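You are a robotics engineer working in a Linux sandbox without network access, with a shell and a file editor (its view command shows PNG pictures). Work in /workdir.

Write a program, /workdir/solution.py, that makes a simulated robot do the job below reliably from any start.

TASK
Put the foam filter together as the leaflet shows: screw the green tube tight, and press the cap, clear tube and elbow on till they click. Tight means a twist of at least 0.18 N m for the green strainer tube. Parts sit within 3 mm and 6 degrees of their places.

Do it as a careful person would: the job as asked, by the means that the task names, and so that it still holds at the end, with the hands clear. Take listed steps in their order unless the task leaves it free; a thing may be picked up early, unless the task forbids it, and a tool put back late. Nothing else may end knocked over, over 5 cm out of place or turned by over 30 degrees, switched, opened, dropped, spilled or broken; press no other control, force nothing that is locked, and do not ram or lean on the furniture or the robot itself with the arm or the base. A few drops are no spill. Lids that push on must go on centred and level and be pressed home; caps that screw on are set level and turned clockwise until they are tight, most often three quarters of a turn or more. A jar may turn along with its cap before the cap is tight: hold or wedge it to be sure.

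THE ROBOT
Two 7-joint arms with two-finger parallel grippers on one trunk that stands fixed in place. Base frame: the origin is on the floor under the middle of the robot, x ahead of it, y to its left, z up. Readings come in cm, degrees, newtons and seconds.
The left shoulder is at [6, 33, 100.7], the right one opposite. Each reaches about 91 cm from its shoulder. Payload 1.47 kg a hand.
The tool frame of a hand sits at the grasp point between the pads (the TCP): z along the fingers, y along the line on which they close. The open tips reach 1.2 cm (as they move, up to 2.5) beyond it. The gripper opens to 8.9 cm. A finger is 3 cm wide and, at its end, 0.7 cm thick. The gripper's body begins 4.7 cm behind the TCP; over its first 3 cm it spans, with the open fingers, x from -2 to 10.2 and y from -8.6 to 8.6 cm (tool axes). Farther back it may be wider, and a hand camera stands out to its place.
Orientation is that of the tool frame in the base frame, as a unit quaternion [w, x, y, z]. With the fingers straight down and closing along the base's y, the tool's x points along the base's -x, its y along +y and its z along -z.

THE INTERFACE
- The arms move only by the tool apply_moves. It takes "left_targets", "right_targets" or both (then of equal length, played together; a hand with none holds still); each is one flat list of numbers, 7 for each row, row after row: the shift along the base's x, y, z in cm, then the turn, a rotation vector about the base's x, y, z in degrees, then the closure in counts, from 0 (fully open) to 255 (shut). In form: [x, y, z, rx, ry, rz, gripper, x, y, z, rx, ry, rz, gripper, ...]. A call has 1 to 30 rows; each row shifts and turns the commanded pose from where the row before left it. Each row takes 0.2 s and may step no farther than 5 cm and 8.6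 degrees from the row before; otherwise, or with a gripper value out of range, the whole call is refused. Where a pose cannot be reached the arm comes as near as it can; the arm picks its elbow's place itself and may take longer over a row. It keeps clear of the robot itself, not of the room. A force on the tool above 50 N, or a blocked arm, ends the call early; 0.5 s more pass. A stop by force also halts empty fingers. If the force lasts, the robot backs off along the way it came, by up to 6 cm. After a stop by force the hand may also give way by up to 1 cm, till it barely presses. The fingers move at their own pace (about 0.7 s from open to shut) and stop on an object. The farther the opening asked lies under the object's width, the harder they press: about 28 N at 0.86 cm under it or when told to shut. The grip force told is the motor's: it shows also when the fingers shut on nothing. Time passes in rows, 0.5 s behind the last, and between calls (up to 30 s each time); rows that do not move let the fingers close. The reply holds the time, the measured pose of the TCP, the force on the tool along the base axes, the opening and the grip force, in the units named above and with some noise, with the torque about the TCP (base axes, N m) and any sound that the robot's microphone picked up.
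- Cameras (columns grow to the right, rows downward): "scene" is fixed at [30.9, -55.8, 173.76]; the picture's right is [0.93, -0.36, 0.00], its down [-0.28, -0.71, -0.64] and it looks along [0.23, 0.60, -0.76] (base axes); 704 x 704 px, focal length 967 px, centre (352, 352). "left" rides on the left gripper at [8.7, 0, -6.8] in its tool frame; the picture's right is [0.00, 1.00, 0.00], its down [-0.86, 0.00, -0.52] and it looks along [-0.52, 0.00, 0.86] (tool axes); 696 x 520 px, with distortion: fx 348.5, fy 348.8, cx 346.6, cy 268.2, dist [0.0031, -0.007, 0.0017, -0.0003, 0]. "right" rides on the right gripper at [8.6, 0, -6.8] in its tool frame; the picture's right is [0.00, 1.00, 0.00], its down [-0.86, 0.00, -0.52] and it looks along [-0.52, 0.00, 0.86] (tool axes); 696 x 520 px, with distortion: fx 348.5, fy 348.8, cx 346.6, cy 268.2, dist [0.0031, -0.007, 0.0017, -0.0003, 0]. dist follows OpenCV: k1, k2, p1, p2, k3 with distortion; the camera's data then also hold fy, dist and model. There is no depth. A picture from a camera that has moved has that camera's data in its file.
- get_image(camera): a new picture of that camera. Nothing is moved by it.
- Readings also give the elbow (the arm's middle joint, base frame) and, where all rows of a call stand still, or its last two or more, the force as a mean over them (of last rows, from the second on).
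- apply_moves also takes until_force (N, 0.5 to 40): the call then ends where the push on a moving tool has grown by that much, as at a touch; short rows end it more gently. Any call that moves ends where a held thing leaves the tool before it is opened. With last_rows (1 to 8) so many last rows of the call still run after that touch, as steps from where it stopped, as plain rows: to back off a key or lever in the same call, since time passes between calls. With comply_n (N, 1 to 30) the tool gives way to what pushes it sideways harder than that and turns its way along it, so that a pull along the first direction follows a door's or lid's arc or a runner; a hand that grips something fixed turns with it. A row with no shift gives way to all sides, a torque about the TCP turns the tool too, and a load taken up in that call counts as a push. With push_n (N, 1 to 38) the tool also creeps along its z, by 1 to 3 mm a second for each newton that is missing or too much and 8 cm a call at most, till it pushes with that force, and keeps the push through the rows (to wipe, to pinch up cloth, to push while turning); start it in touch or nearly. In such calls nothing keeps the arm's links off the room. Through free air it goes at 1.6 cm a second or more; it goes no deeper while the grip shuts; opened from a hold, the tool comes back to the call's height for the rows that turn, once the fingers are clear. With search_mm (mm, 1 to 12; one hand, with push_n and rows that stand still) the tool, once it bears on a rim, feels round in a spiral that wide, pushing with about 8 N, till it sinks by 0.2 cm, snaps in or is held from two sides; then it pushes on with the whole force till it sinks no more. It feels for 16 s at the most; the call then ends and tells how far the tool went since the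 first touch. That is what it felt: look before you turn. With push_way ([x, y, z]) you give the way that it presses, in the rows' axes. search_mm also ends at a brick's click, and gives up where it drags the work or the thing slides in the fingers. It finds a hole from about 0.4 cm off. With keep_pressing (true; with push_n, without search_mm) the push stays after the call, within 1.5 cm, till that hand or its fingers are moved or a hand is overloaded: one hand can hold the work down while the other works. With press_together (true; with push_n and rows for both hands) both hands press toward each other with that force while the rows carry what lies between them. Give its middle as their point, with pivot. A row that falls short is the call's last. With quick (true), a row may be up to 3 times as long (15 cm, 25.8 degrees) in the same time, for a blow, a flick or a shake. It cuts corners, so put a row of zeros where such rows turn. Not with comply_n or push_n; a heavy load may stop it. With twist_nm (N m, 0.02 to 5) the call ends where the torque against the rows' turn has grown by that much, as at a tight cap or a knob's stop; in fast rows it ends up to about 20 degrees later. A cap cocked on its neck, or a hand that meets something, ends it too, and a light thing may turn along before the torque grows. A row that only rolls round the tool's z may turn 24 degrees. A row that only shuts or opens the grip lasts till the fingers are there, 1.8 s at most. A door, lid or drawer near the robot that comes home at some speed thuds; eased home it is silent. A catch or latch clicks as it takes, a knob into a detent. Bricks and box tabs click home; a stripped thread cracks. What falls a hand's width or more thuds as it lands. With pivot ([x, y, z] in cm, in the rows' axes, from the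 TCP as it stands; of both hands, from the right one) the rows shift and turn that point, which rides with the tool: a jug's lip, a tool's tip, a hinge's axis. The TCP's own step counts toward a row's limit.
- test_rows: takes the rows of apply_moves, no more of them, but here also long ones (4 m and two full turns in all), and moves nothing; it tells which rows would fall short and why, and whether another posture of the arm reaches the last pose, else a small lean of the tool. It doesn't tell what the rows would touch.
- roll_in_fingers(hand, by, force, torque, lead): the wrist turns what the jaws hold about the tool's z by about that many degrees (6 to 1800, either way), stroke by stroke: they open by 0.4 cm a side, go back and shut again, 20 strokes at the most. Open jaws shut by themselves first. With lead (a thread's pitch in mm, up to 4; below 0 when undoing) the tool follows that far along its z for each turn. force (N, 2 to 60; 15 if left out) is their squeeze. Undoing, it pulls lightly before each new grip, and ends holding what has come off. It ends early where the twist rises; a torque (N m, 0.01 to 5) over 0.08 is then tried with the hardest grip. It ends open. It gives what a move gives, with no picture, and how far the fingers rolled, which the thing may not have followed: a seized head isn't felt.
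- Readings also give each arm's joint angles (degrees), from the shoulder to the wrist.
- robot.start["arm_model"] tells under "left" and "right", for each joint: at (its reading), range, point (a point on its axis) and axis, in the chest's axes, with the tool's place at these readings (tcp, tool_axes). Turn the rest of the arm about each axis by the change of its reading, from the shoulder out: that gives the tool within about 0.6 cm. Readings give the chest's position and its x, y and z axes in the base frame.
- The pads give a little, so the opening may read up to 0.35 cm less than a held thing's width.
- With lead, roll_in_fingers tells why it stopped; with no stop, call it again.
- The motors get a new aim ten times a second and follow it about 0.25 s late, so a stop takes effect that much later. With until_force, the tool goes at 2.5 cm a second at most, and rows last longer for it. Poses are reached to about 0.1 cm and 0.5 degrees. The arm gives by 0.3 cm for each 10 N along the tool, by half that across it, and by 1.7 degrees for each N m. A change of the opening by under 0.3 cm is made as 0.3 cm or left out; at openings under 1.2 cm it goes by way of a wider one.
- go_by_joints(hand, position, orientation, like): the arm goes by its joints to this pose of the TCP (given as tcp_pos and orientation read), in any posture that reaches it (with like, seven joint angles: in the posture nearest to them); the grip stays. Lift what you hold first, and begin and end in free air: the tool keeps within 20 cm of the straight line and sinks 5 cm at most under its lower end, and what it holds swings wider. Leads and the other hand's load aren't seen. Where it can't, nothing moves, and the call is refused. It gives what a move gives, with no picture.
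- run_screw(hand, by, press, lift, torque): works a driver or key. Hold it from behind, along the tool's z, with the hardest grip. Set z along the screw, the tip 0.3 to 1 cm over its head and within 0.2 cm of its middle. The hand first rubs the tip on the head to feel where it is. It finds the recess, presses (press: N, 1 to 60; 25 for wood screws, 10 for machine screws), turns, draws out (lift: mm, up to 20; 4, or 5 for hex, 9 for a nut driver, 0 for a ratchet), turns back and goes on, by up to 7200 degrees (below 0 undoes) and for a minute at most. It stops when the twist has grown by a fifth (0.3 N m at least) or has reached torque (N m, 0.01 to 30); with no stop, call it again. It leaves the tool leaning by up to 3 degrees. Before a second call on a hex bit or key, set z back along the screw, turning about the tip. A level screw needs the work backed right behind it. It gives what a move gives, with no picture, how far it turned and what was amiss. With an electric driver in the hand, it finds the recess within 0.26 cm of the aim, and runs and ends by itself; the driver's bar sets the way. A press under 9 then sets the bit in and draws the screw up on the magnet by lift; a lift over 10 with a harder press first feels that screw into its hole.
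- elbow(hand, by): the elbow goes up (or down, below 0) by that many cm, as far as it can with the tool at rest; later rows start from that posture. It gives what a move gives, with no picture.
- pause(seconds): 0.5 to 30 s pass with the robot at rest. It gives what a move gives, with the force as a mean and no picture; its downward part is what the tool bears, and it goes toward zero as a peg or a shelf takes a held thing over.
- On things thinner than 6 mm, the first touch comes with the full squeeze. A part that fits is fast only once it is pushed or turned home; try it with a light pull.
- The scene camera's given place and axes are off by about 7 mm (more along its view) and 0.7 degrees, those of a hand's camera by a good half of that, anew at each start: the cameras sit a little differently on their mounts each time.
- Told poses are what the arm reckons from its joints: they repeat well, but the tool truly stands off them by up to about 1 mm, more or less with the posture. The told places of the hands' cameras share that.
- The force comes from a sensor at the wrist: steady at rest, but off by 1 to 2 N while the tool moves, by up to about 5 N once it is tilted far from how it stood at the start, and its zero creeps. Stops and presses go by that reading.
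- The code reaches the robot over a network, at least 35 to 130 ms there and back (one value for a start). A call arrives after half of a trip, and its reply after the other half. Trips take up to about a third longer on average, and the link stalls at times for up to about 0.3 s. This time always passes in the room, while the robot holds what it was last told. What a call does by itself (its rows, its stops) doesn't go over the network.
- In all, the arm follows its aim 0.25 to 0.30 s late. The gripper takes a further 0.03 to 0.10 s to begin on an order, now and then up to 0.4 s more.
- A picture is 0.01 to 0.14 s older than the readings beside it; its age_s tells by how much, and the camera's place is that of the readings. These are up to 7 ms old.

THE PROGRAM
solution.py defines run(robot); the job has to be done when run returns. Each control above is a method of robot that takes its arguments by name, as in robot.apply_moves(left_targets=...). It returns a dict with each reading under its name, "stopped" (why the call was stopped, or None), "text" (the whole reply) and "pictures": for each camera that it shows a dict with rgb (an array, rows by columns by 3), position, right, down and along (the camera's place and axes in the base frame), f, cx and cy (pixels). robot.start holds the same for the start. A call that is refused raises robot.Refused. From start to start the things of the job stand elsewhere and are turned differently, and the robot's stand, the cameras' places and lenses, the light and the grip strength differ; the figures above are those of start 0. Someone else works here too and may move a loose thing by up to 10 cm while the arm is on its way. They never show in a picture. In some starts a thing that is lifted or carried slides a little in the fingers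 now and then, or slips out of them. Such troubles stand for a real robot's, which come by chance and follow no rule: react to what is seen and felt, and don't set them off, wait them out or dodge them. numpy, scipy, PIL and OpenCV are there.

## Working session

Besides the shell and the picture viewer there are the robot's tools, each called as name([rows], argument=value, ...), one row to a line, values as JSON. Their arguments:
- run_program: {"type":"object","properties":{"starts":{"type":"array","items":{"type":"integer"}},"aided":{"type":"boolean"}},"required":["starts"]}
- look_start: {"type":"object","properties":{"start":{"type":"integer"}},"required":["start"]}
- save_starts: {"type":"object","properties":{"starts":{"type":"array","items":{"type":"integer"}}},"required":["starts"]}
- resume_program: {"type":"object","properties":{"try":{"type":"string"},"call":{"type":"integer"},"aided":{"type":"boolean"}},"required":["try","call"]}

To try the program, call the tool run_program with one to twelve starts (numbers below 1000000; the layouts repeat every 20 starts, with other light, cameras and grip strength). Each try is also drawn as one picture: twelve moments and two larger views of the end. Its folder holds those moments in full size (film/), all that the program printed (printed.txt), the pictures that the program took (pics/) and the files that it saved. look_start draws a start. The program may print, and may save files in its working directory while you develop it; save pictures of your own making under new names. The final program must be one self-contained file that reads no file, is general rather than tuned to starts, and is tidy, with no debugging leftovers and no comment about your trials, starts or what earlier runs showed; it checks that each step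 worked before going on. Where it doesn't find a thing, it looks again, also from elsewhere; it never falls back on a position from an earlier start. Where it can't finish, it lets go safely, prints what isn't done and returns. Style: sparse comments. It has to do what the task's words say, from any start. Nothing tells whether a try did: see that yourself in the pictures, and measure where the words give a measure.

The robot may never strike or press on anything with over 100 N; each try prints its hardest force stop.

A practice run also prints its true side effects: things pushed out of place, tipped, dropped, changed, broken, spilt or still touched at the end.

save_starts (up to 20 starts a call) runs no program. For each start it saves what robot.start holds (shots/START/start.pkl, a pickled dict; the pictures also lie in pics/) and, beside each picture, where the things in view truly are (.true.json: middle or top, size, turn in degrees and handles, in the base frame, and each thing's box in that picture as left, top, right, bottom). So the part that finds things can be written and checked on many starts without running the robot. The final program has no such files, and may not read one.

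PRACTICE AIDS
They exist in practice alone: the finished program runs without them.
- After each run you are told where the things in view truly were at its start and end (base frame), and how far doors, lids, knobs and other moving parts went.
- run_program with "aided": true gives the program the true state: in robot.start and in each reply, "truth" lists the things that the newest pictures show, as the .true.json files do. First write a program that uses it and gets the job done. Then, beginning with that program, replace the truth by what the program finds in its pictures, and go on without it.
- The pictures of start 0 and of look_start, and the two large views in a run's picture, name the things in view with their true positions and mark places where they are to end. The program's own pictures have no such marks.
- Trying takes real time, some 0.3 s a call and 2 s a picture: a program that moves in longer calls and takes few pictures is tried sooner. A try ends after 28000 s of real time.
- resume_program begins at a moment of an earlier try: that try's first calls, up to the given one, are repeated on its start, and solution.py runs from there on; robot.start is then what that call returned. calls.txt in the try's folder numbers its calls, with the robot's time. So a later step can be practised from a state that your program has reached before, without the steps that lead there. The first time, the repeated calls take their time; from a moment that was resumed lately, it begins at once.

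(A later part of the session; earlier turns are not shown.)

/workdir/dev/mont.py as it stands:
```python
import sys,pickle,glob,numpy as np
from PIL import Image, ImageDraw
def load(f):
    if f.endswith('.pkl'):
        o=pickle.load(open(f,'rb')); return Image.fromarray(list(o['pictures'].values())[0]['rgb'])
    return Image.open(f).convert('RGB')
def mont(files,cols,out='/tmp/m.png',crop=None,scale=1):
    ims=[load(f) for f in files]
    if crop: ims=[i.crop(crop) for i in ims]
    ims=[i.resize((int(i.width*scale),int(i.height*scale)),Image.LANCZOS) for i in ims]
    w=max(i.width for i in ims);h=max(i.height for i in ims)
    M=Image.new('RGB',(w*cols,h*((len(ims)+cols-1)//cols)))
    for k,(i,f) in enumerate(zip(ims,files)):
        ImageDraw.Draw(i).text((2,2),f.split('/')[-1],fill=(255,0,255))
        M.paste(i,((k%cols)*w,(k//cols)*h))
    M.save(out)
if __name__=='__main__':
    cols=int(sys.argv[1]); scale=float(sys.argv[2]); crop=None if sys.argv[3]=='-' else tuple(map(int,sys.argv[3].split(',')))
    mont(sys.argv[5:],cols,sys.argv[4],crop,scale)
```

View /tmp/a.png

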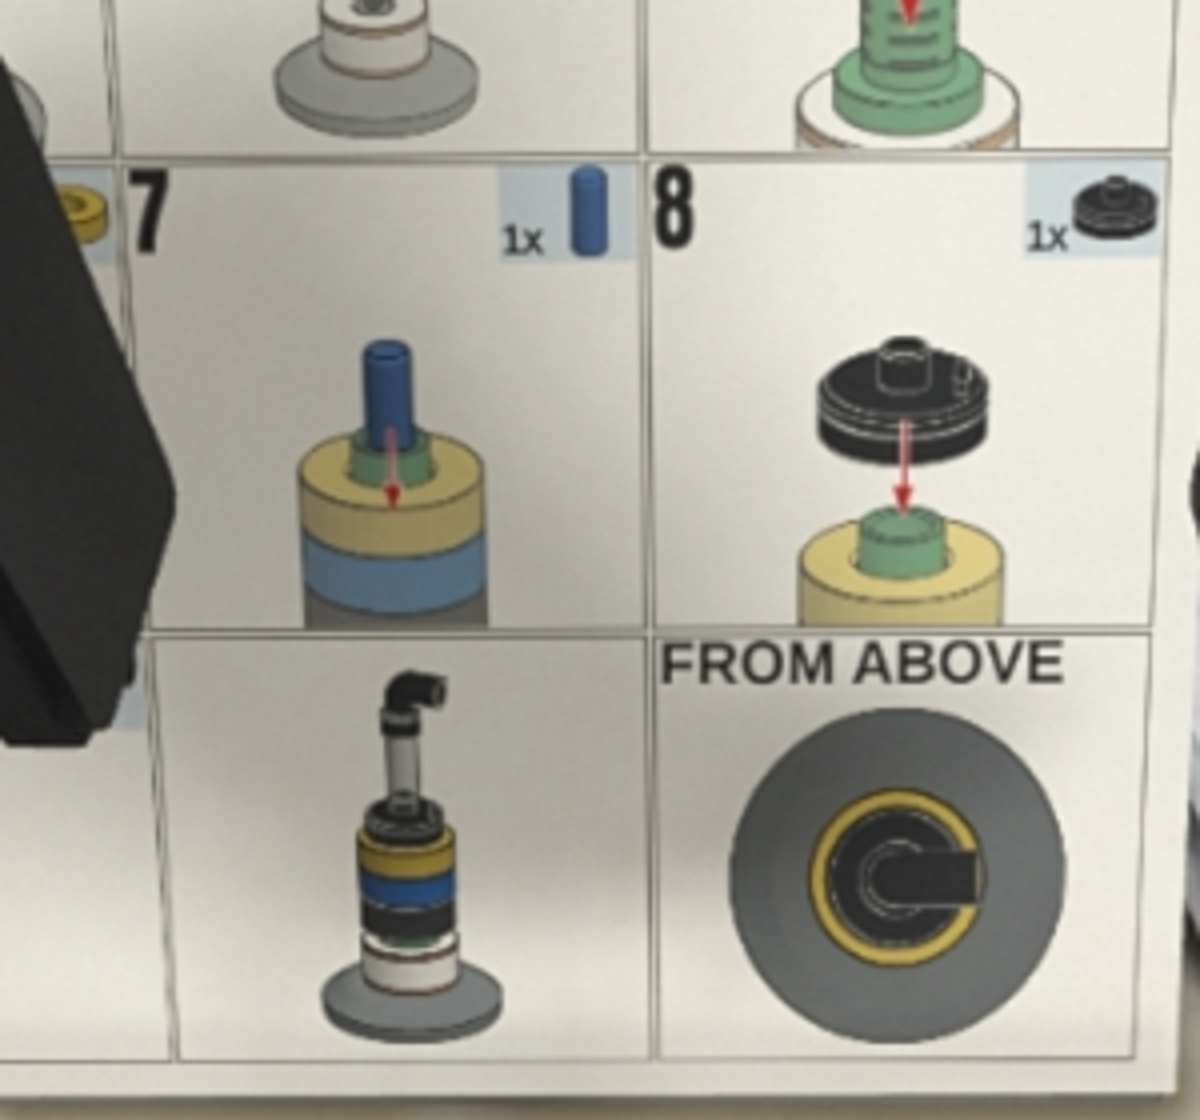

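View /tmp/m.png

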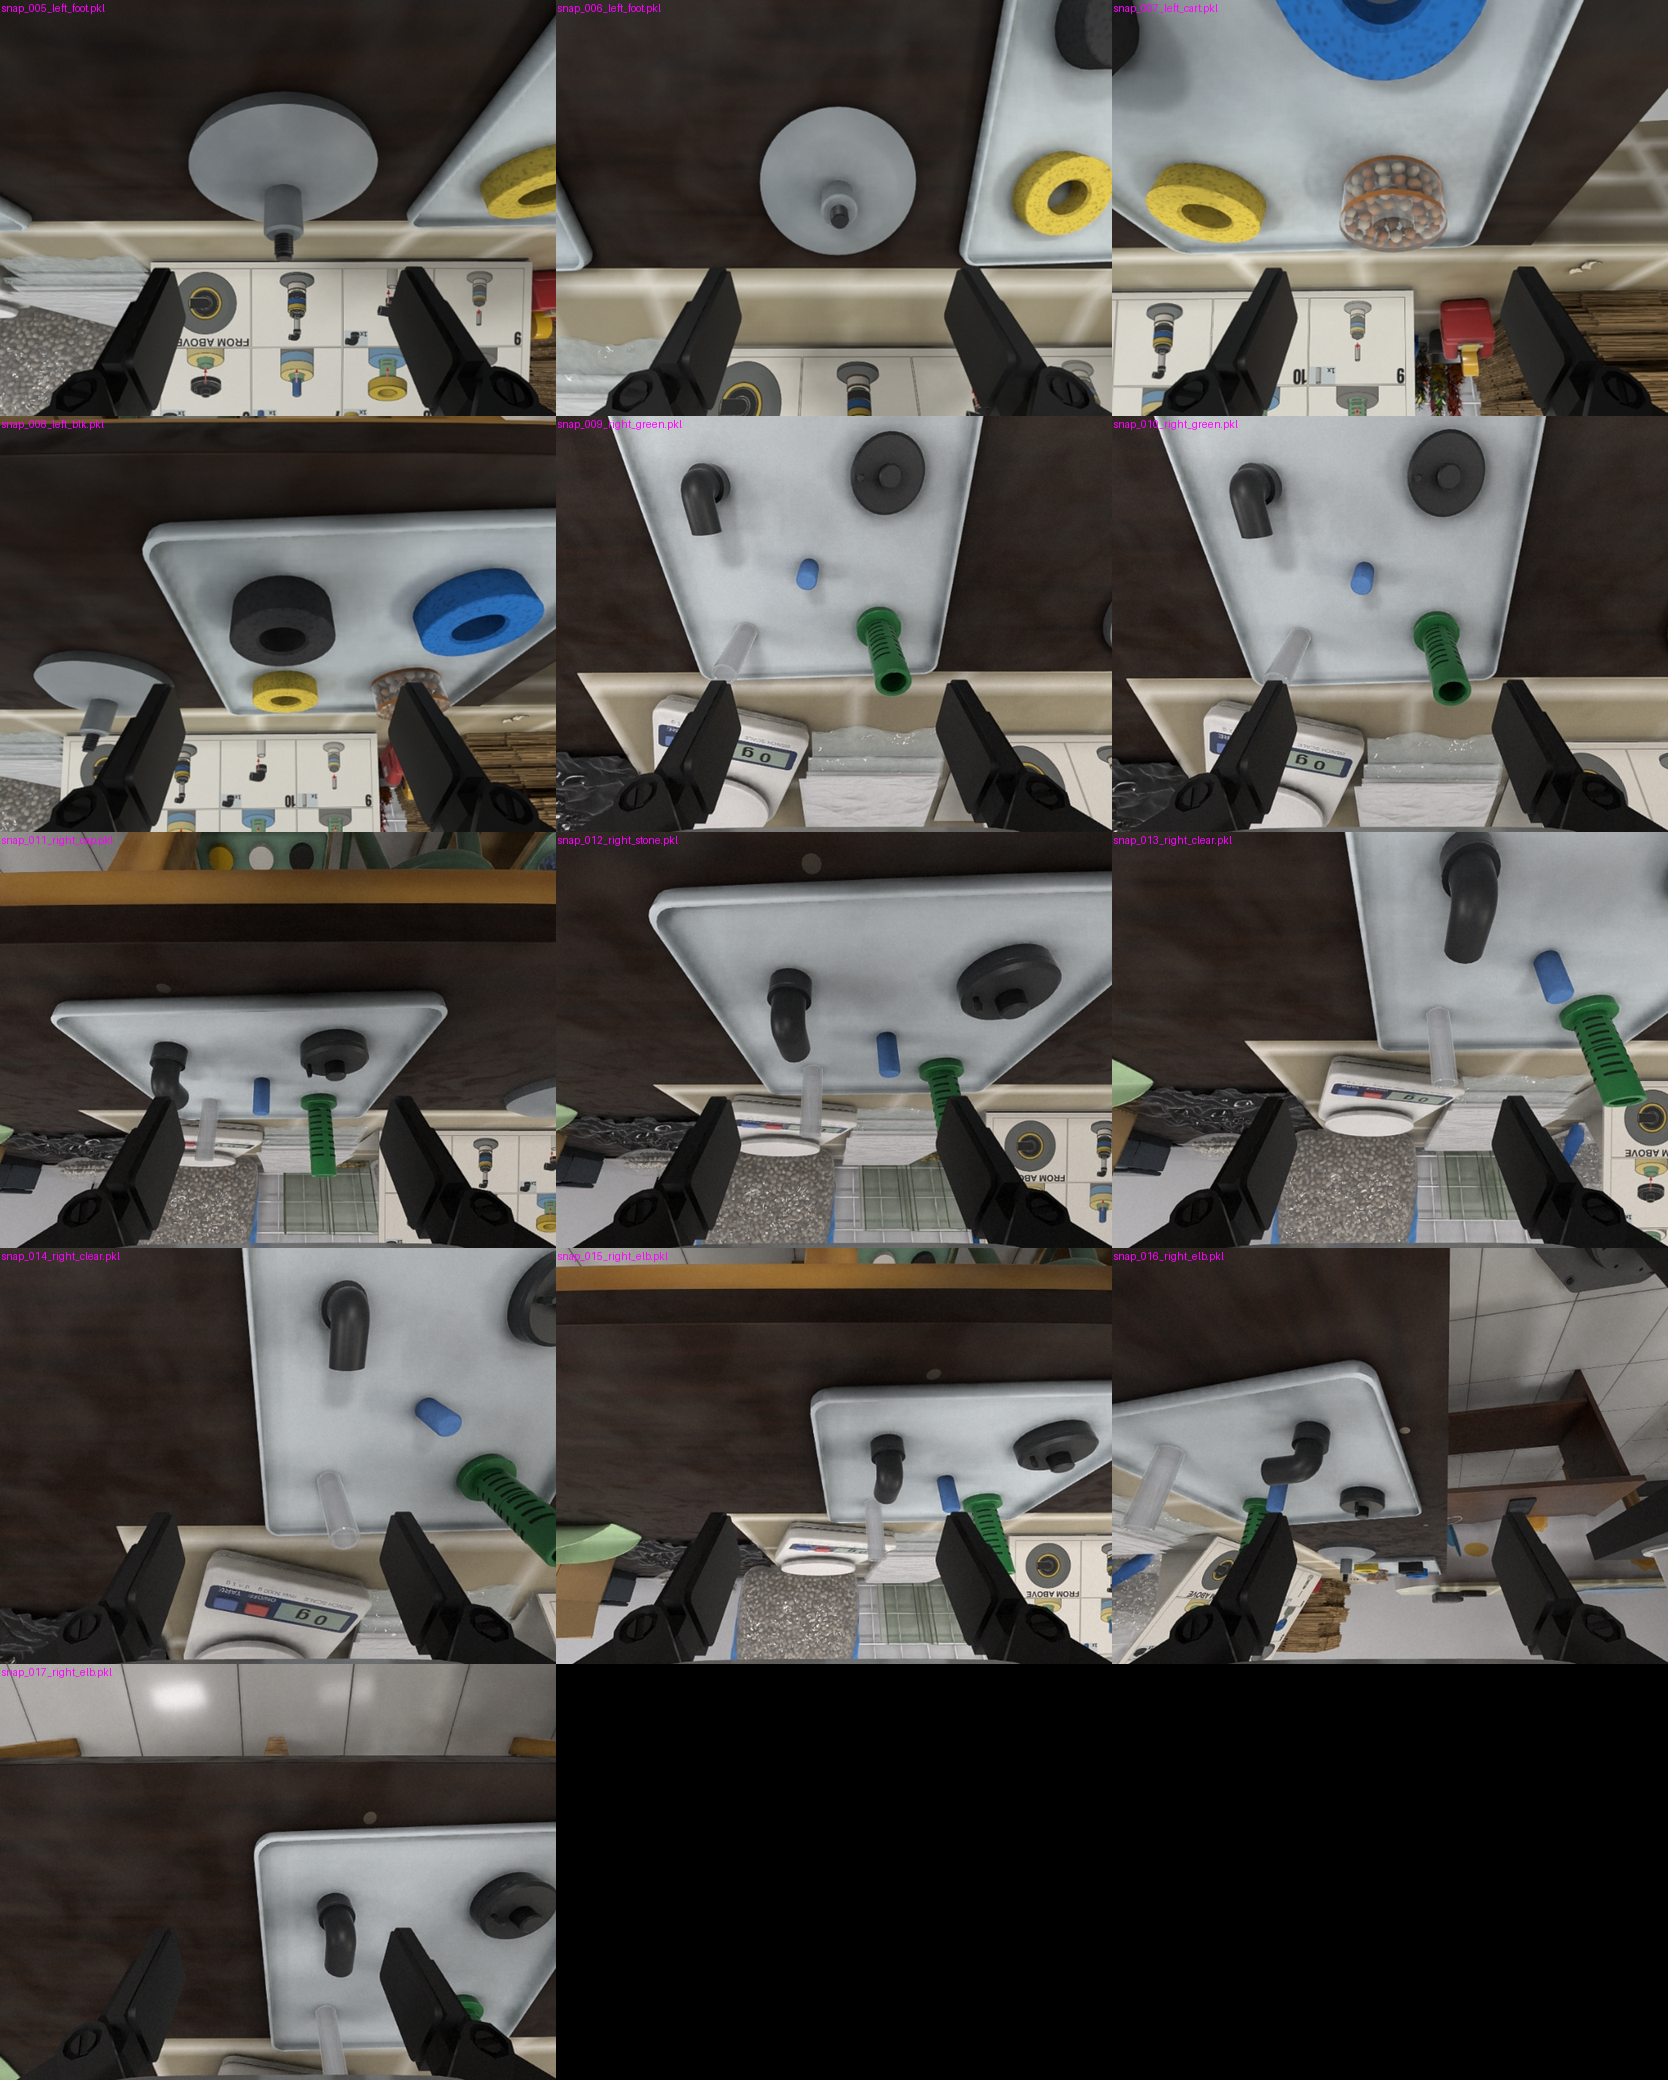

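```bash
cd /workdir; cat > dev/base.py <<'EOF'
import numpy as np, cv2, pickle, time
from scipy.spatial.transform import Rotation as Rot

def rotv(v):
    return Rot.from_rotvec(np.radians(np.asarray(v, float))).as_matrix()

def vec(R):
    return np.degrees(Rot.from_matrix(R).as_rotvec())

def ori(az, tilt):
    a, t = np.radians([az, tilt])
    z = np.array([np.sin(t) * np.cos(a), np.sin(t) * np.sin(a), -np.cos(t)])
    x = np.array([np.cos(t) * np.cos(a), np.cos(t) * np.sin(a), np.sin(t)])
    return np.column_stack([x, np.cross(z, x), z])

def quat2R(q):
    return Rot.from_quat([q[1], q[2], q[3], q[0]]).as_matrix()
def R2quat(R):
    q = Rot.from_matrix(R).as_quat(); return [float(q[3]), float(q[0]), float(q[1]), float(q[2])]
SH = {'left': np.array([6, 33, 100.7]), 'right': np.array([6, -33, 100.7])}
def counts(gap): return float(np.clip(255 * (1 - gap / 8.9), 0, 255))
SHORT={'weighted filter foot':'foot','ceramic bead cartridge':'cart','coarse black foam ring':'blk','medium blue foam ring':'blu','fine yellow foam ring':'yel','blue air stone':'stone','green strainer tube':'green','black filter cap':'cap','clear lift tube':'clear','black outlet elbow':'elb'}

class Bot:
    def __init__(s, robot):
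        s.r = robot
        s.last = robot.start
        s.g = {h: (0 if robot.start[h + '_finger_gap'] > 8.5 else counts(robot.start[h + '_finger_gap'] - (0.6 if robot.start[h + '_finger_force'] > 3 else 0))) for h in ('left', 'right')}
        s.n = 0
        s.T = {}
        s.note(robot.start)
    def note(s, o):
        for t in o.get('truth', []):
            if t['name'] in SHORT: s.T[SHORT[t['name']]] = t
    def tp(s, k): return np.array(s.T[k]['centre'], float)
    def pos(s, h): return np.array(s.last[h + '_tcp_pos'], float)
    def rot(s, h): return quat2R(s.last[h + '_orientation'])
    def rows(s, h, rows, **kw):
        for i in range(0, len(rows), 30):
            s.last = s.r.apply_moves(**{h + '_targets': [float(x) for r in rows[i:i + 30] for x in r]}, **kw)
            if s.last['stopped']:
                print('  STOP', s.last['stopped']); break
        s.remarks()
        return s.last
    def remarks(s):
        for l in s.last['text'].split('\n'):
            if not l.startswith(('left_', 'right_', 'clock', 'chest')) and 'joints allow' not in l: print('  TEXT', l)
    def go(s, h, p=None, R=None, g=None, step=4.0, ang=8.0, still=1, **kw):
        p0, R0 = s.pos(h), s.rot(h)
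        d = np.zeros(3) if p is None else np.asarray(p, float) - p0
        w = np.zeros(3) if R is None else vec(R @ R0.T)
        if g is not None: s.g[h] = g
        n = max(1, int(np.ceil(max(np.linalg.norm(d) / step, np.linalg.norm(w) / ang))))
        return s.rows(h, [[*(d / n), *(w / n), s.g[h]]] * n + [[0] * 6 + [s.g[h]]] * still, **kw)
    def by(s, h, d, n=1, w=(0, 0, 0), still=0, **kw):
        return s.rows(h, [[*(np.array(d) / n), *(np.array(w) / n), s.g[h]]] * n + [[0] * 6 + [s.g[h]]] * still, **kw)
    def grip(s, h, g, still=2):
        s.g[h] = g
        return s.by(h, [0, 0, 0], still=still)
    def show(s, h, tag=''):
        o = s.last
        print(tag, 't', o['clock'], 'p', o[h + '_tcp_pos'], 'F', o.get(h + '_mean force', o[h + '_contact_force']), 'M', o[h + '_moment'], 'gap', o[h + '_finger_gap'], o[h + '_finger_force'])
    def joints(s, h, tag=''):
        o = s.last
        print(tag, o[h + '_tcp_pos'], o[h + '_joint angles'], o[h + '_elbow'])
    def snap(s, c, tag=''):
        o = s.r.get_image(camera=c)
        s.n += 1
        s.note(o)
        o['state'] = {k: v for k, v in s.last.items() if k not in ('pictures', 'truth', 'text', 'arm_model')}
        pickle.dump(o, open(f'snap_{s.n:03d}_{c}_{tag}.pkl', 'wb'))
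        return o
    def azim(s, h, p):
        return np.degrees(np.arctan2(p[1] - SH[h][1], p[0] - SH[h][0]))
    def ready(s, h):
        p = [52, 33 if h == 'left' else -33, 100]
        s.last = s.r.go_by_joints(hand=h, position=p, orientation=R2quat(ori(0, 30)), like=[0, -10, 0, 110, 0, 60, 0])
        s.remarks(); s.joints(h, 'ready')
    def look(s, h, target, dist, az, tilt, tag):
        R = ori(az, tilt)
        along = R @ np.array([-0.52, 0, 0.86])
        p = target - dist * along - R @ np.array([8.7, 0, -6.8])
        s.go(h, p, R, still=2)
        s.joints(h, f'{tag} {np.round(s.pos(h) - p, 2)} {np.round(vec(s.rot(h) @ R.T), 2)}')
        return s.snap(h, tag)
EOF
cat dev/base.py > solution.py; cat >> solution.py <<'EOF'

def run(robot):
    b = Bot(robot)
    for h in ('left', 'right'):
        b.joints(h)
        try: b.ready(h)
        except robot.Refused as e: print('refused', e)
    o = robot.test_rows(right_targets=[40, 0, -20, 0, 0, 0, 0]); print(o)
    o = robot.test_rows(right_targets=[10, 0, -20, 0, 0, 0, 0]); print(o)
    b.look('left', np.array([60, 22., 75]), 40, 0, 31, 'survey')
    b.look('right', np.array([60, -25., 75]), 40, 0, 31, 'survey')
    b.go('right', [45, -40, 100])
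    h = 'left'
    for k in ('cart', 'yel', 'blk', 'blu'):
        p = b.tp(k); a = b.azim(h, p)
        b.look(h, p, 16, a, 40, k)
        b.look(h, p, 16, a, 0, k)
    b.go(h, b.pos(h) + [0, 0, 6])
    p = b.tp('foot'); a = b.azim(h, p)
    b.look(h, p, 18, a, 40, 'foot')
    b.look(h, p, 17, a, 70, 'foot')
    b.look(h, p - [0, 0, 1], 18, a + 30, 40, 'foot')
    b.look(h, p - [0, 0, 1], 18, a - 30, 40, 'foot')
    b.go(h, [45, 40, 100], ori(0, 30))
    h = 'right'
    for k in ('green', 'clear', 'stone', 'cap', 'elb'):
        p = b.tp(k); a = b.azim(h, p)
        b.look(h, p, 18 if k in ('green', 'clear') else 15, a, 40, k)
        b.look(h, p, 18 if k in ('green', 'clear') else 17, a, 65, k)
    b.look(h, p, 17, a + 70, 60, k)
    b.snap('scene')
EOF
```

```text
(no output)
```

run_program(starts=[13], aided=true)

```text
start 13: the program ran to its end; ended at 71 s after 58 calls; force stops 0; side effects: none; picture: runs/003_start13/film.png
truly, at the start (base frame, cm): weighted filter foot middle [64.7, -1.7, 77.9], turned -117.0 degrees; ceramic bead cartridge middle [65.9, 28.4, 76.7], turned -84.0 degrees; coarse black foam ring middle [56.6, 17.0, 76.5], turned -84.0 degrees; medium blue foam ring middle [55.5, 27.4, 76.3], turned -84.0 degrees; fine yellow foam ring middle [66.9, 18.1, 76.2], turned -84.0 degrees; blue air stone middle [56.2, -25.2, 76.9], turned -87.0 degrees; green strainer tube middle [61.4, -19.5, 79.1], turned -87.0 degrees; black filter cap middle [49.9, -20.0, 76.6], turned -87.0 degrees; clear lift tube middle [61.9, -30.9, 78.4], turned -87.0 degrees; black outlet elbow middle [51.2, -31.4, 77.2], turned 3.0 degrees; foam tray middle [61.2, 22.7, 75.6], turned -84.0 degrees; fittings tray middle [55.7, -25.2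, 75.7], turned -87.0 degrees
truly, at the end (base frame, cm): weighted filter foot middle [64.7, -1.7, 77.9], turned -117.0 degrees; ceramic bead cartridge middle [65.9, 28.4, 76.7], turned -84.0 degrees; coarse black foam ring middle [56.6, 17.0, 76.5], turned -84.0 degrees; medium blue foam ring middle [55.5, 27.4, 76.3], turned -84.0 degrees; fine yellow foam ring middle [66.9, 18.1, 76.2], turned -84.0 degrees; blue air stone middle [53.8, -23.3, 76.9], turned -90.0 degrees; green strainer tube middle [59.3, -17.8, 79.1], turned -90.0 degrees; black filter cap middle [47.8, -17.8, 76.6], turned -90.0 degrees; clear lift tube middle [59.3, -29.3, 78.4], turned -90.0 degrees; black outlet elbow middle [48.4, -29.3, 77.2], turned 1.0 degrees; fittings tray middle [53.3, -23.3, 75.7], turned -90.0 degrees; foam tray middle [61.2, 22.7, 75.6], turned -84.0 degrees; tare key middle [74.4, -41.5, 77.7], slid to -0.0 (shut 0.0, open 0.2); on/off key middle [75.3, -38.7, 77.7], slid to -0.0 (shut 0.0, open 0.2); twisted tape scrap middle [71.5, 46.8, 75.3], turned -112.0 degrees; digital scale middle [82.1, -38.5, 76.9], turned -109.0 degrees
truly, parts that move: right near flap turns from 90 (shut) to 0 (open) degrees: 0.1 at the start, 0.1 to 0.1 on the way, 0.1 at the end; box near wall turns from 0 (shut) to 90 (open) degrees: -0 at the start, -0 to -0 on the way, -0 at the end; tare key slides from 0 (shut) to 2 (open) mm: -0 at the start, -0 to -0 on the way, -0 at the end; on/off key slides from 0 (shut) to 2 (open) mm: -0 at the start, -0 to -0 on the way, -0 at the end; tape roll turns from 0 (shut) to 360 (open) degrees: 0 at the start, 0 to 0 on the way, 0 at the end
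.6, 113.5, -18.4, 47.5, 12.7] [22.19, 34.09, 125.68]
blu [-0.04  0.02  0.02] [0.12 0.4  0.14] [50.73, 27.96, 81.41] [37.4, 13.6, -34.7, 160.1, -14.4, -32.2, 15.1] [16.61, 28.61, 128.21]
blu [-0.01  0.02 -0.01] [-0.02 -0.34  0.03] [55.11, 27.46, 83.25] [-24.0, 17.6, 31.5, 121.7, -13.1, 43.7, 9.4] [19.1, 35.79, 127.3]
foot [-0.    0.06 -0.04] [-0.04  0.14 -0.04] [60.33, 0.94, 84.93] [28.8, 26.9, -5.8, 119.7, -46.5, -9.2, 42.4] [21.99, 24.81, 124.52]
foot [ 0.08  0.03 -0.04] [ 0.27 -0.06  0.05] [58.5, 2.05, 80.67] [64.1, 59.2, -38.8, 127.6, -1.9, -67.3, 34.7] [20.91, 9.91, 112.2]
foot [-0.02 -0.   -0.  ] [-0.31 -0.13  0.11] [59.61, -1.65, 83.97] [84.3, 42.5, -49.6, 116.5, 14.3, 4.7, 37.1] [12.2, 11.21, 119.99]
foot [-0.04 -0.02 -0.04] [0.32 0.01 0.1 ] [62.17, 2.7, 83.93] [-27.0, 46.6, 52.5, 114.6, -34.7, 7.3, -20.7] [28.82, 39.98, 118.49]
green [-0.02 -0.01  0.02] [-0.15 -0.32 -0.07] [56.45, -20.71, 86.19] [26.6, 9.6, -15.4, 148.0, -10.5, -17.8, 9.8] [15.51, -29.79, 128.7]
green [ 0.07 -0.03 -0.03] [0.17 0.46 0.07] [54.1, -21.33, 83.34] [27.6, 35.1, -14.8, 153.4, -2.2, -72.4, 9.2] [25.19, -24.4, 121.7]
clear [-0.08 -0.04  0.04] [ 0.12 -0.39  0.21] [56.75, -31.13, 85.51] [18.5, 9.7, -19.9, 150.1, -14.2, -20.2, 12.8] [15.81, -31.61, 128.81]
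clear [ 0.    0.07 -0.05] [ 0.    0.16 -0.24] [54.32, -31.11, 82.62] [22.1, 38.0, -20.0, 154.6, -1.5, -75.4, 13.1] [26.99, -26.41, 120.7]
stone [-0.01  0.02 -0.04] [-0.08 -0.26  0.17] [51.63, -25.89, 80.95] [26.5, 15.0, -20.1, 158.1, -9.2, -33.0, 9.5] [17.9, -29.08, 127.7]
stone [ 0.27 -0.03  0.49] [-0.59 -0.64  0.28] [49.53, -26.31, 80.82] [25.2, 43.8, -15.8, 159.0, -0.1, -86.7, 11.2] [28.29, -24.09, 118.4]
cap [-0.29 -0.   -0.48] [ 0.3   0.72 -0.54] [44.89, -21.32, 80.21] [31.6, 11.0, -16.3, 168.0, -5.1, -38.2, 5.9] [15.8, -28.68, 128.5]
cap [0.02 0.03 0.06] [ 0.21  0.28 -0.09] [42.88, -21.98, 80.09] [80.7, 79.2, -52.4, 166.5, 6.1, -94.6, 67.1] [14.79, -4.72, 103.0]
elb [ 0.   -0.06 -0.01] [-0.09 -0.18 -0.02] [43.81, -29.76, 81.28] [78.0, 66.2, -86.4, 164.9, -50.5, -72.1, 73.7] [16.7, -7.7, 112.21]
elb [-0.04  0.02  0.04] [-0.15  0.25  0.36] [41.36, -29.89, 80.67] [96.5, 115.5, -56.7, 173.1, 9.7, -92.7, 112.4] [7.52, -7.51, 85.51]
  TEXT right hand out of reach, approached as far as the arm can: row 1 (row 1: joint 2, 6 at its end (1 is at the shoulder); short by 0.7 cm and 6.0 degrees)
elb [-5.18  5.83 -0.54] [  3.19  -3.84 -68.61] [41.48, -29.94, 80.69] [95.4, 117.5, -57.2, 172.4, 10.2, -94.6, 113.4] [8.1, -8.01, 84.61]
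```

```bash
cd /workdir; head -c 2500 runs/003*/printed.txt
```

```text
 [44.86, 11.47, 103.5] [33.1, -6.7, -3.8, 113.1, -0.5, 73.7, -150.6] [7.71, 32.31, 130.39]
ready [52.01, 33.01, 99.97] [32.4, -24.8, -31.9, 143.7, -25.9, 29.5, 18.8] [0.51, 39.81, 129.19]
 [40.0, -23.39, 110.33] [77.9, -37.3, -42.4, 116.5, -24.3, 92.4, -139.2] [6.4, -48.1, 126.3]
ready [52.0, -33.02, 99.99] [31.3, -24.6, -31.0, 143.7, -24.7, 29.4, 17.9] [0.49, -39.51, 129.19]
{'stopped': None, 'text': 'right hand would fall short: row 1 (row 1: the arm is stretched; short by 2.5 cm and 0.0 degrees; no clear posture reaches the last pose from here)', 'right hand would fall short': 'row 1 (row 1: the arm is stretched; short by 2.5 cm and 0.0 degrees; no clear posture reaches the last pose from here)', 'truth': [{'name': 'weighted filter foot', 'centre': [64.7, -1.7, 77.9], 'size': [10.6, 10.6, 5.8], 'yaw': -117.0, 'tilt': 0, 'foot_top_z': [75.0, 80.8]}, {'name': 'ceramic bead cartridge', 'centre': [65.9, 28.4, 76.7], 'size': [5.6, 5.5, 2.6], 'yaw': -84.0, 'tilt': 0, 'foot_top_z': [75.4, 78.0]}, {'name': 'coarse black foam ring', 'centre': [56.6, 17.0, 76.5], 'size': [5.6, 5.5, 2.2], 'yaw': -84.0, 'tilt': 0, 'foot_top_z': [75.4, 77.6]}, {'name': 'medium blue foam ring', 'centre': [55.5, 27.4, 76.3], 'size': [5.6, 5.5, 1.8], 'yaw': -84.0, 'tilt': 0, 'foot_top_z': [75.4, 77.2]}, {'name': 'fine yellow foam ring', 'centre': [66.9, 18.1, 76.2], 'size': [5.6, 5.5, 1.6], 'yaw': -84.0, 'tilt': 0, 'foot_top_z': [75.4, 77.0]}, {'name': 'blue air stone', 'centre': [56.2, -25.2, 76.9], 'size': [1.4, 1.4, 3.0], 'yaw': -87.0, 'tilt': 0, 'foot_top_z': [75.4, 78.4]}, {'name': 'green strainer tube', 'centre': [61.4, -19.5, 79.1], 'size': [3.8, 3.8, 7.4], 'yaw': -87.0, 'tilt': 0, 'foot_top_z': [75.4, 82.8]}, {'name': 'black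 filter cap', 'centre': [49.9, -20.0, 76.6], 'size': [4.6, 4.6, 2.4], 'yaw': -87.0, 'tilt': 0, 'foot_top_z': [75.4, 77.8]}, {'name': 'clear lift tube', 'centre': [61.9, -30.9, 78.4], 'size': [1.8, 1.8, 6.0], 'yaw': -87.0, 'tilt': 0, 'foot_top_z': [75.4, 81.4]}, {'name': 'black outlet elbow', 'centre': [51.2, -31.4, 77.2], 'size': [3.8, 2.4, 3.7], 'yaw': 3.0, 'tilt': 0, 'foot_top_z': [75.4, 79.1]}, {'name': 'fittings tray', 'centre': [55.7, -25.2, 75.7], 'size': [22.0, 22.0, 1.5], 'yaw': -87.0, 'tilt': 0, 'foot_top_z': [75.0, 76.5]}, {'name': 'foam tray', 'centre': [61.2, 22.7, 75.6], 'size': [22.0, 22.0, 1.2], 'yaw': -84.0, 'tilt': 0, 'foot_top_z': [75.0, 76.2]}, {'name': 'tare key', 'centre': [74.4, -41.5, 77.7], 'handles': [[74.4, -41.5, 77.9]], 'moves': '
```

```bash
cd /workdir; python3 - <<'EOF'
import pickle,glob
for f in sorted(glob.glob('runs/003*/snap*pkl')):
    o=pickle.load(open(f,'rb'))
    t=[t['centre'] for t in o['truth'] if t['name']=='blue air stone']
    if 'right' in f: print(f.split('/')[-1],t,o['state']['right_contact_force'])
EOF
python3 dev/mont.py 4 0.6 - /tmp/m.png runs/003*/snap_00[1-4]* runs/003*/snap_01[1256789]* runs/003*/snap_02[0-46]*
```

```text
snap_002_right_survey.pkl [[56.2, -25.2, 76.9]] [0.2, -0.1, -0.2]
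snap_015_right_green.pkl [[56.2, -25.2, 76.9]] [0.3, -0.2, -0.2]
snap_016_right_green.pkl [[56.2, -25.2, 76.9]] [0.3, -0.1, -0.2]
snap_017_right_clear.pkl [[56.2, -25.2, 76.9]] [0.1, -0.3, -0.2]
snap_018_right_clear.pkl [[56.2, -25.2, 76.9]] [0.2, 0.0, 0.0]
snap_019_right_stone.pkl [[56.2, -25.2, 76.9]] [0.1, -0.1, -0.2]
snap_020_right_stone.pkl [[55.8, -25.3, 76.9]] [3.1, 0.2, 7.9]
snap_021_right_cap.pkl [[53.8, -23.3, 76.9]] [0.4, -0.2, -0.2]
snap_022_right_cap.pkl [[53.8, -23.3, 76.9]] [0.2, -0.1, -0.2]
snap_023_right_elb.pkl [[53.8, -23.3, 76.9]] [0.2, -0.2, -0.4]
snap_024_right_elb.pkl [[53.8, -23.3, 76.9]] [0.2, -0.2, -0.1]
snap_025_right_elb.pkl [[53.8, -23.3, 76.9]] [-0.1, -0.3, -0.4]
```

View /tmp/m.png

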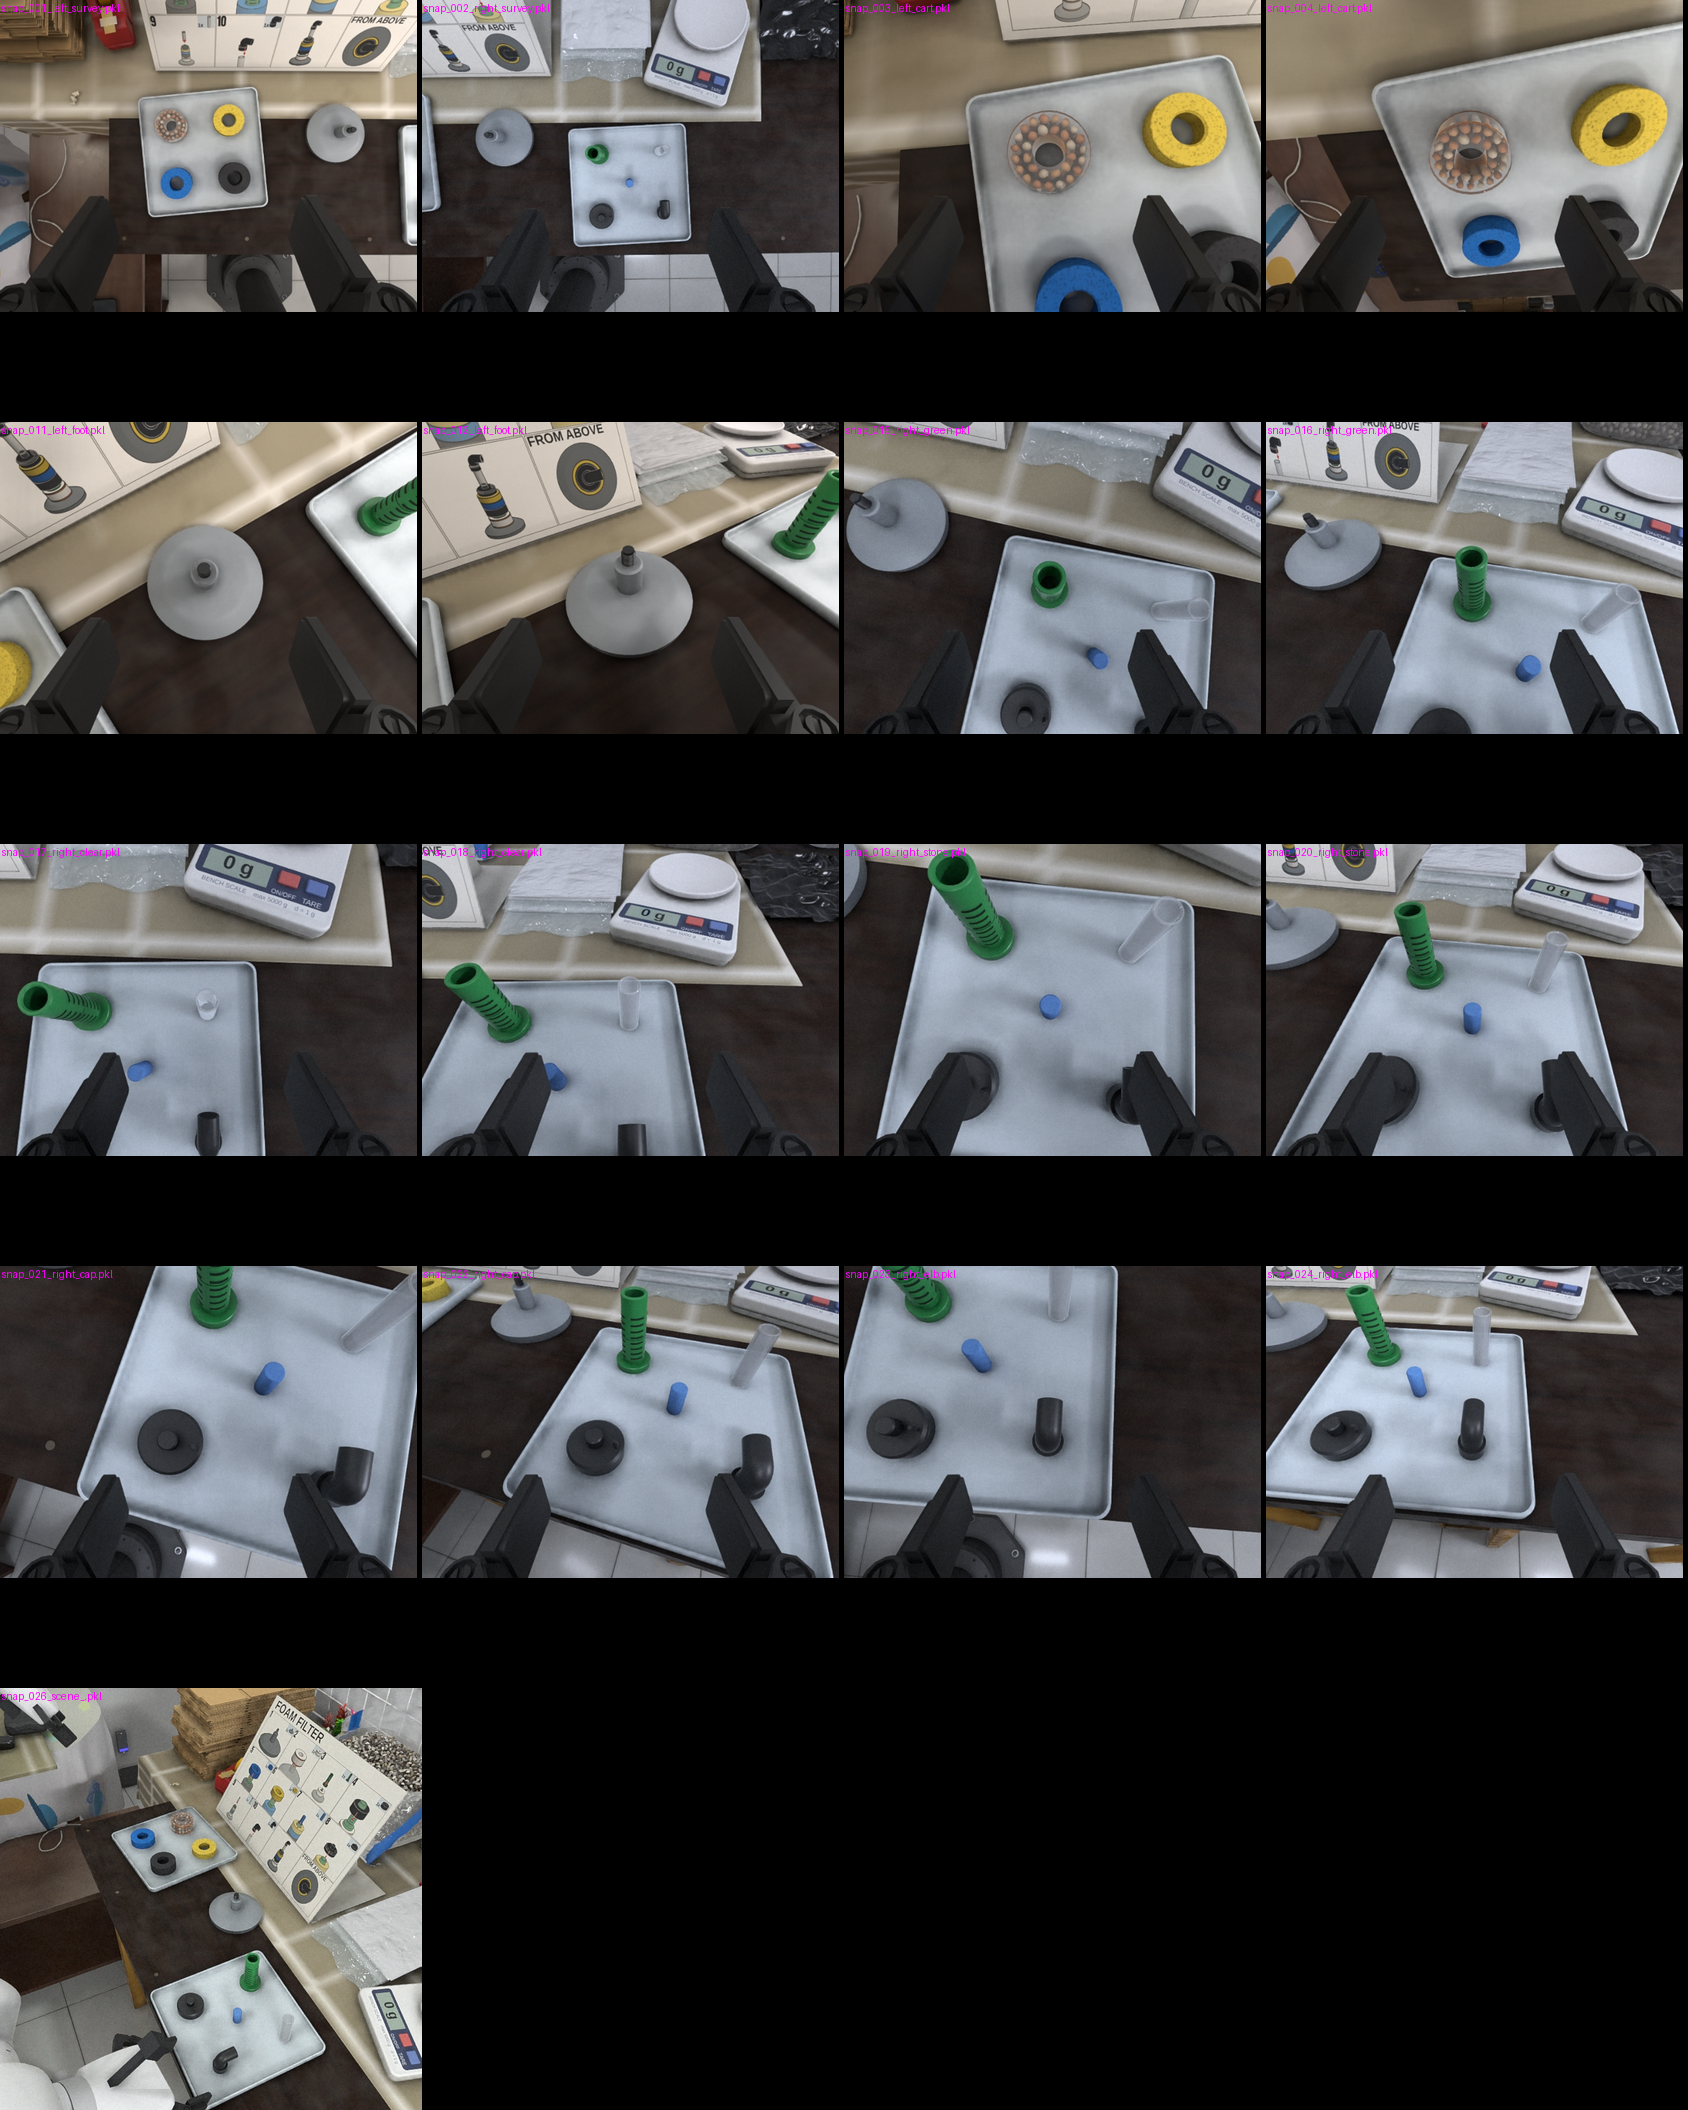

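```bash
cd /workdir; python3 - <<'EOF'
import sys,glob; sys.path.insert(0,'dev')
from mont import *
L=[('003*/snap_012*',(230,160,470,400)),('003*/snap_016*',(250,170,430,350)),('003*/snap_018*',(280,200,410,330)),('003*/snap_022*',(220,230,360,370)),('003*/snap_024*',(270,200,420,350)),('002*/snap_016*',(160,190,310,340)),('003*/snap_004*',(260,170,430,340)),('003*/snap_003*',(260,170,430,340)),('002*/snap_012*',(490,110,650,270)),('002*/snap_005*',(225,100,485,360)),('003*/snap_015*',(290,210,400,320)),('003*/snap_020*',(300,250,390,340))]
M=Image.new('RGB',(1600,1200))
for k,(g,c) in enumerate(L):
    a=np.array(load(glob.glob('runs/'+g)[0]).crop(c).resize((400,400),Image.BICUBIC))
    a=(255*(a/255.)**0.7).astype('uint8')
    M.paste(Image.fromarray(a),((k%4)*400,(k//4)*400))
M.save('/tmp/m.png')
EOF
```

```text
(no output)
```

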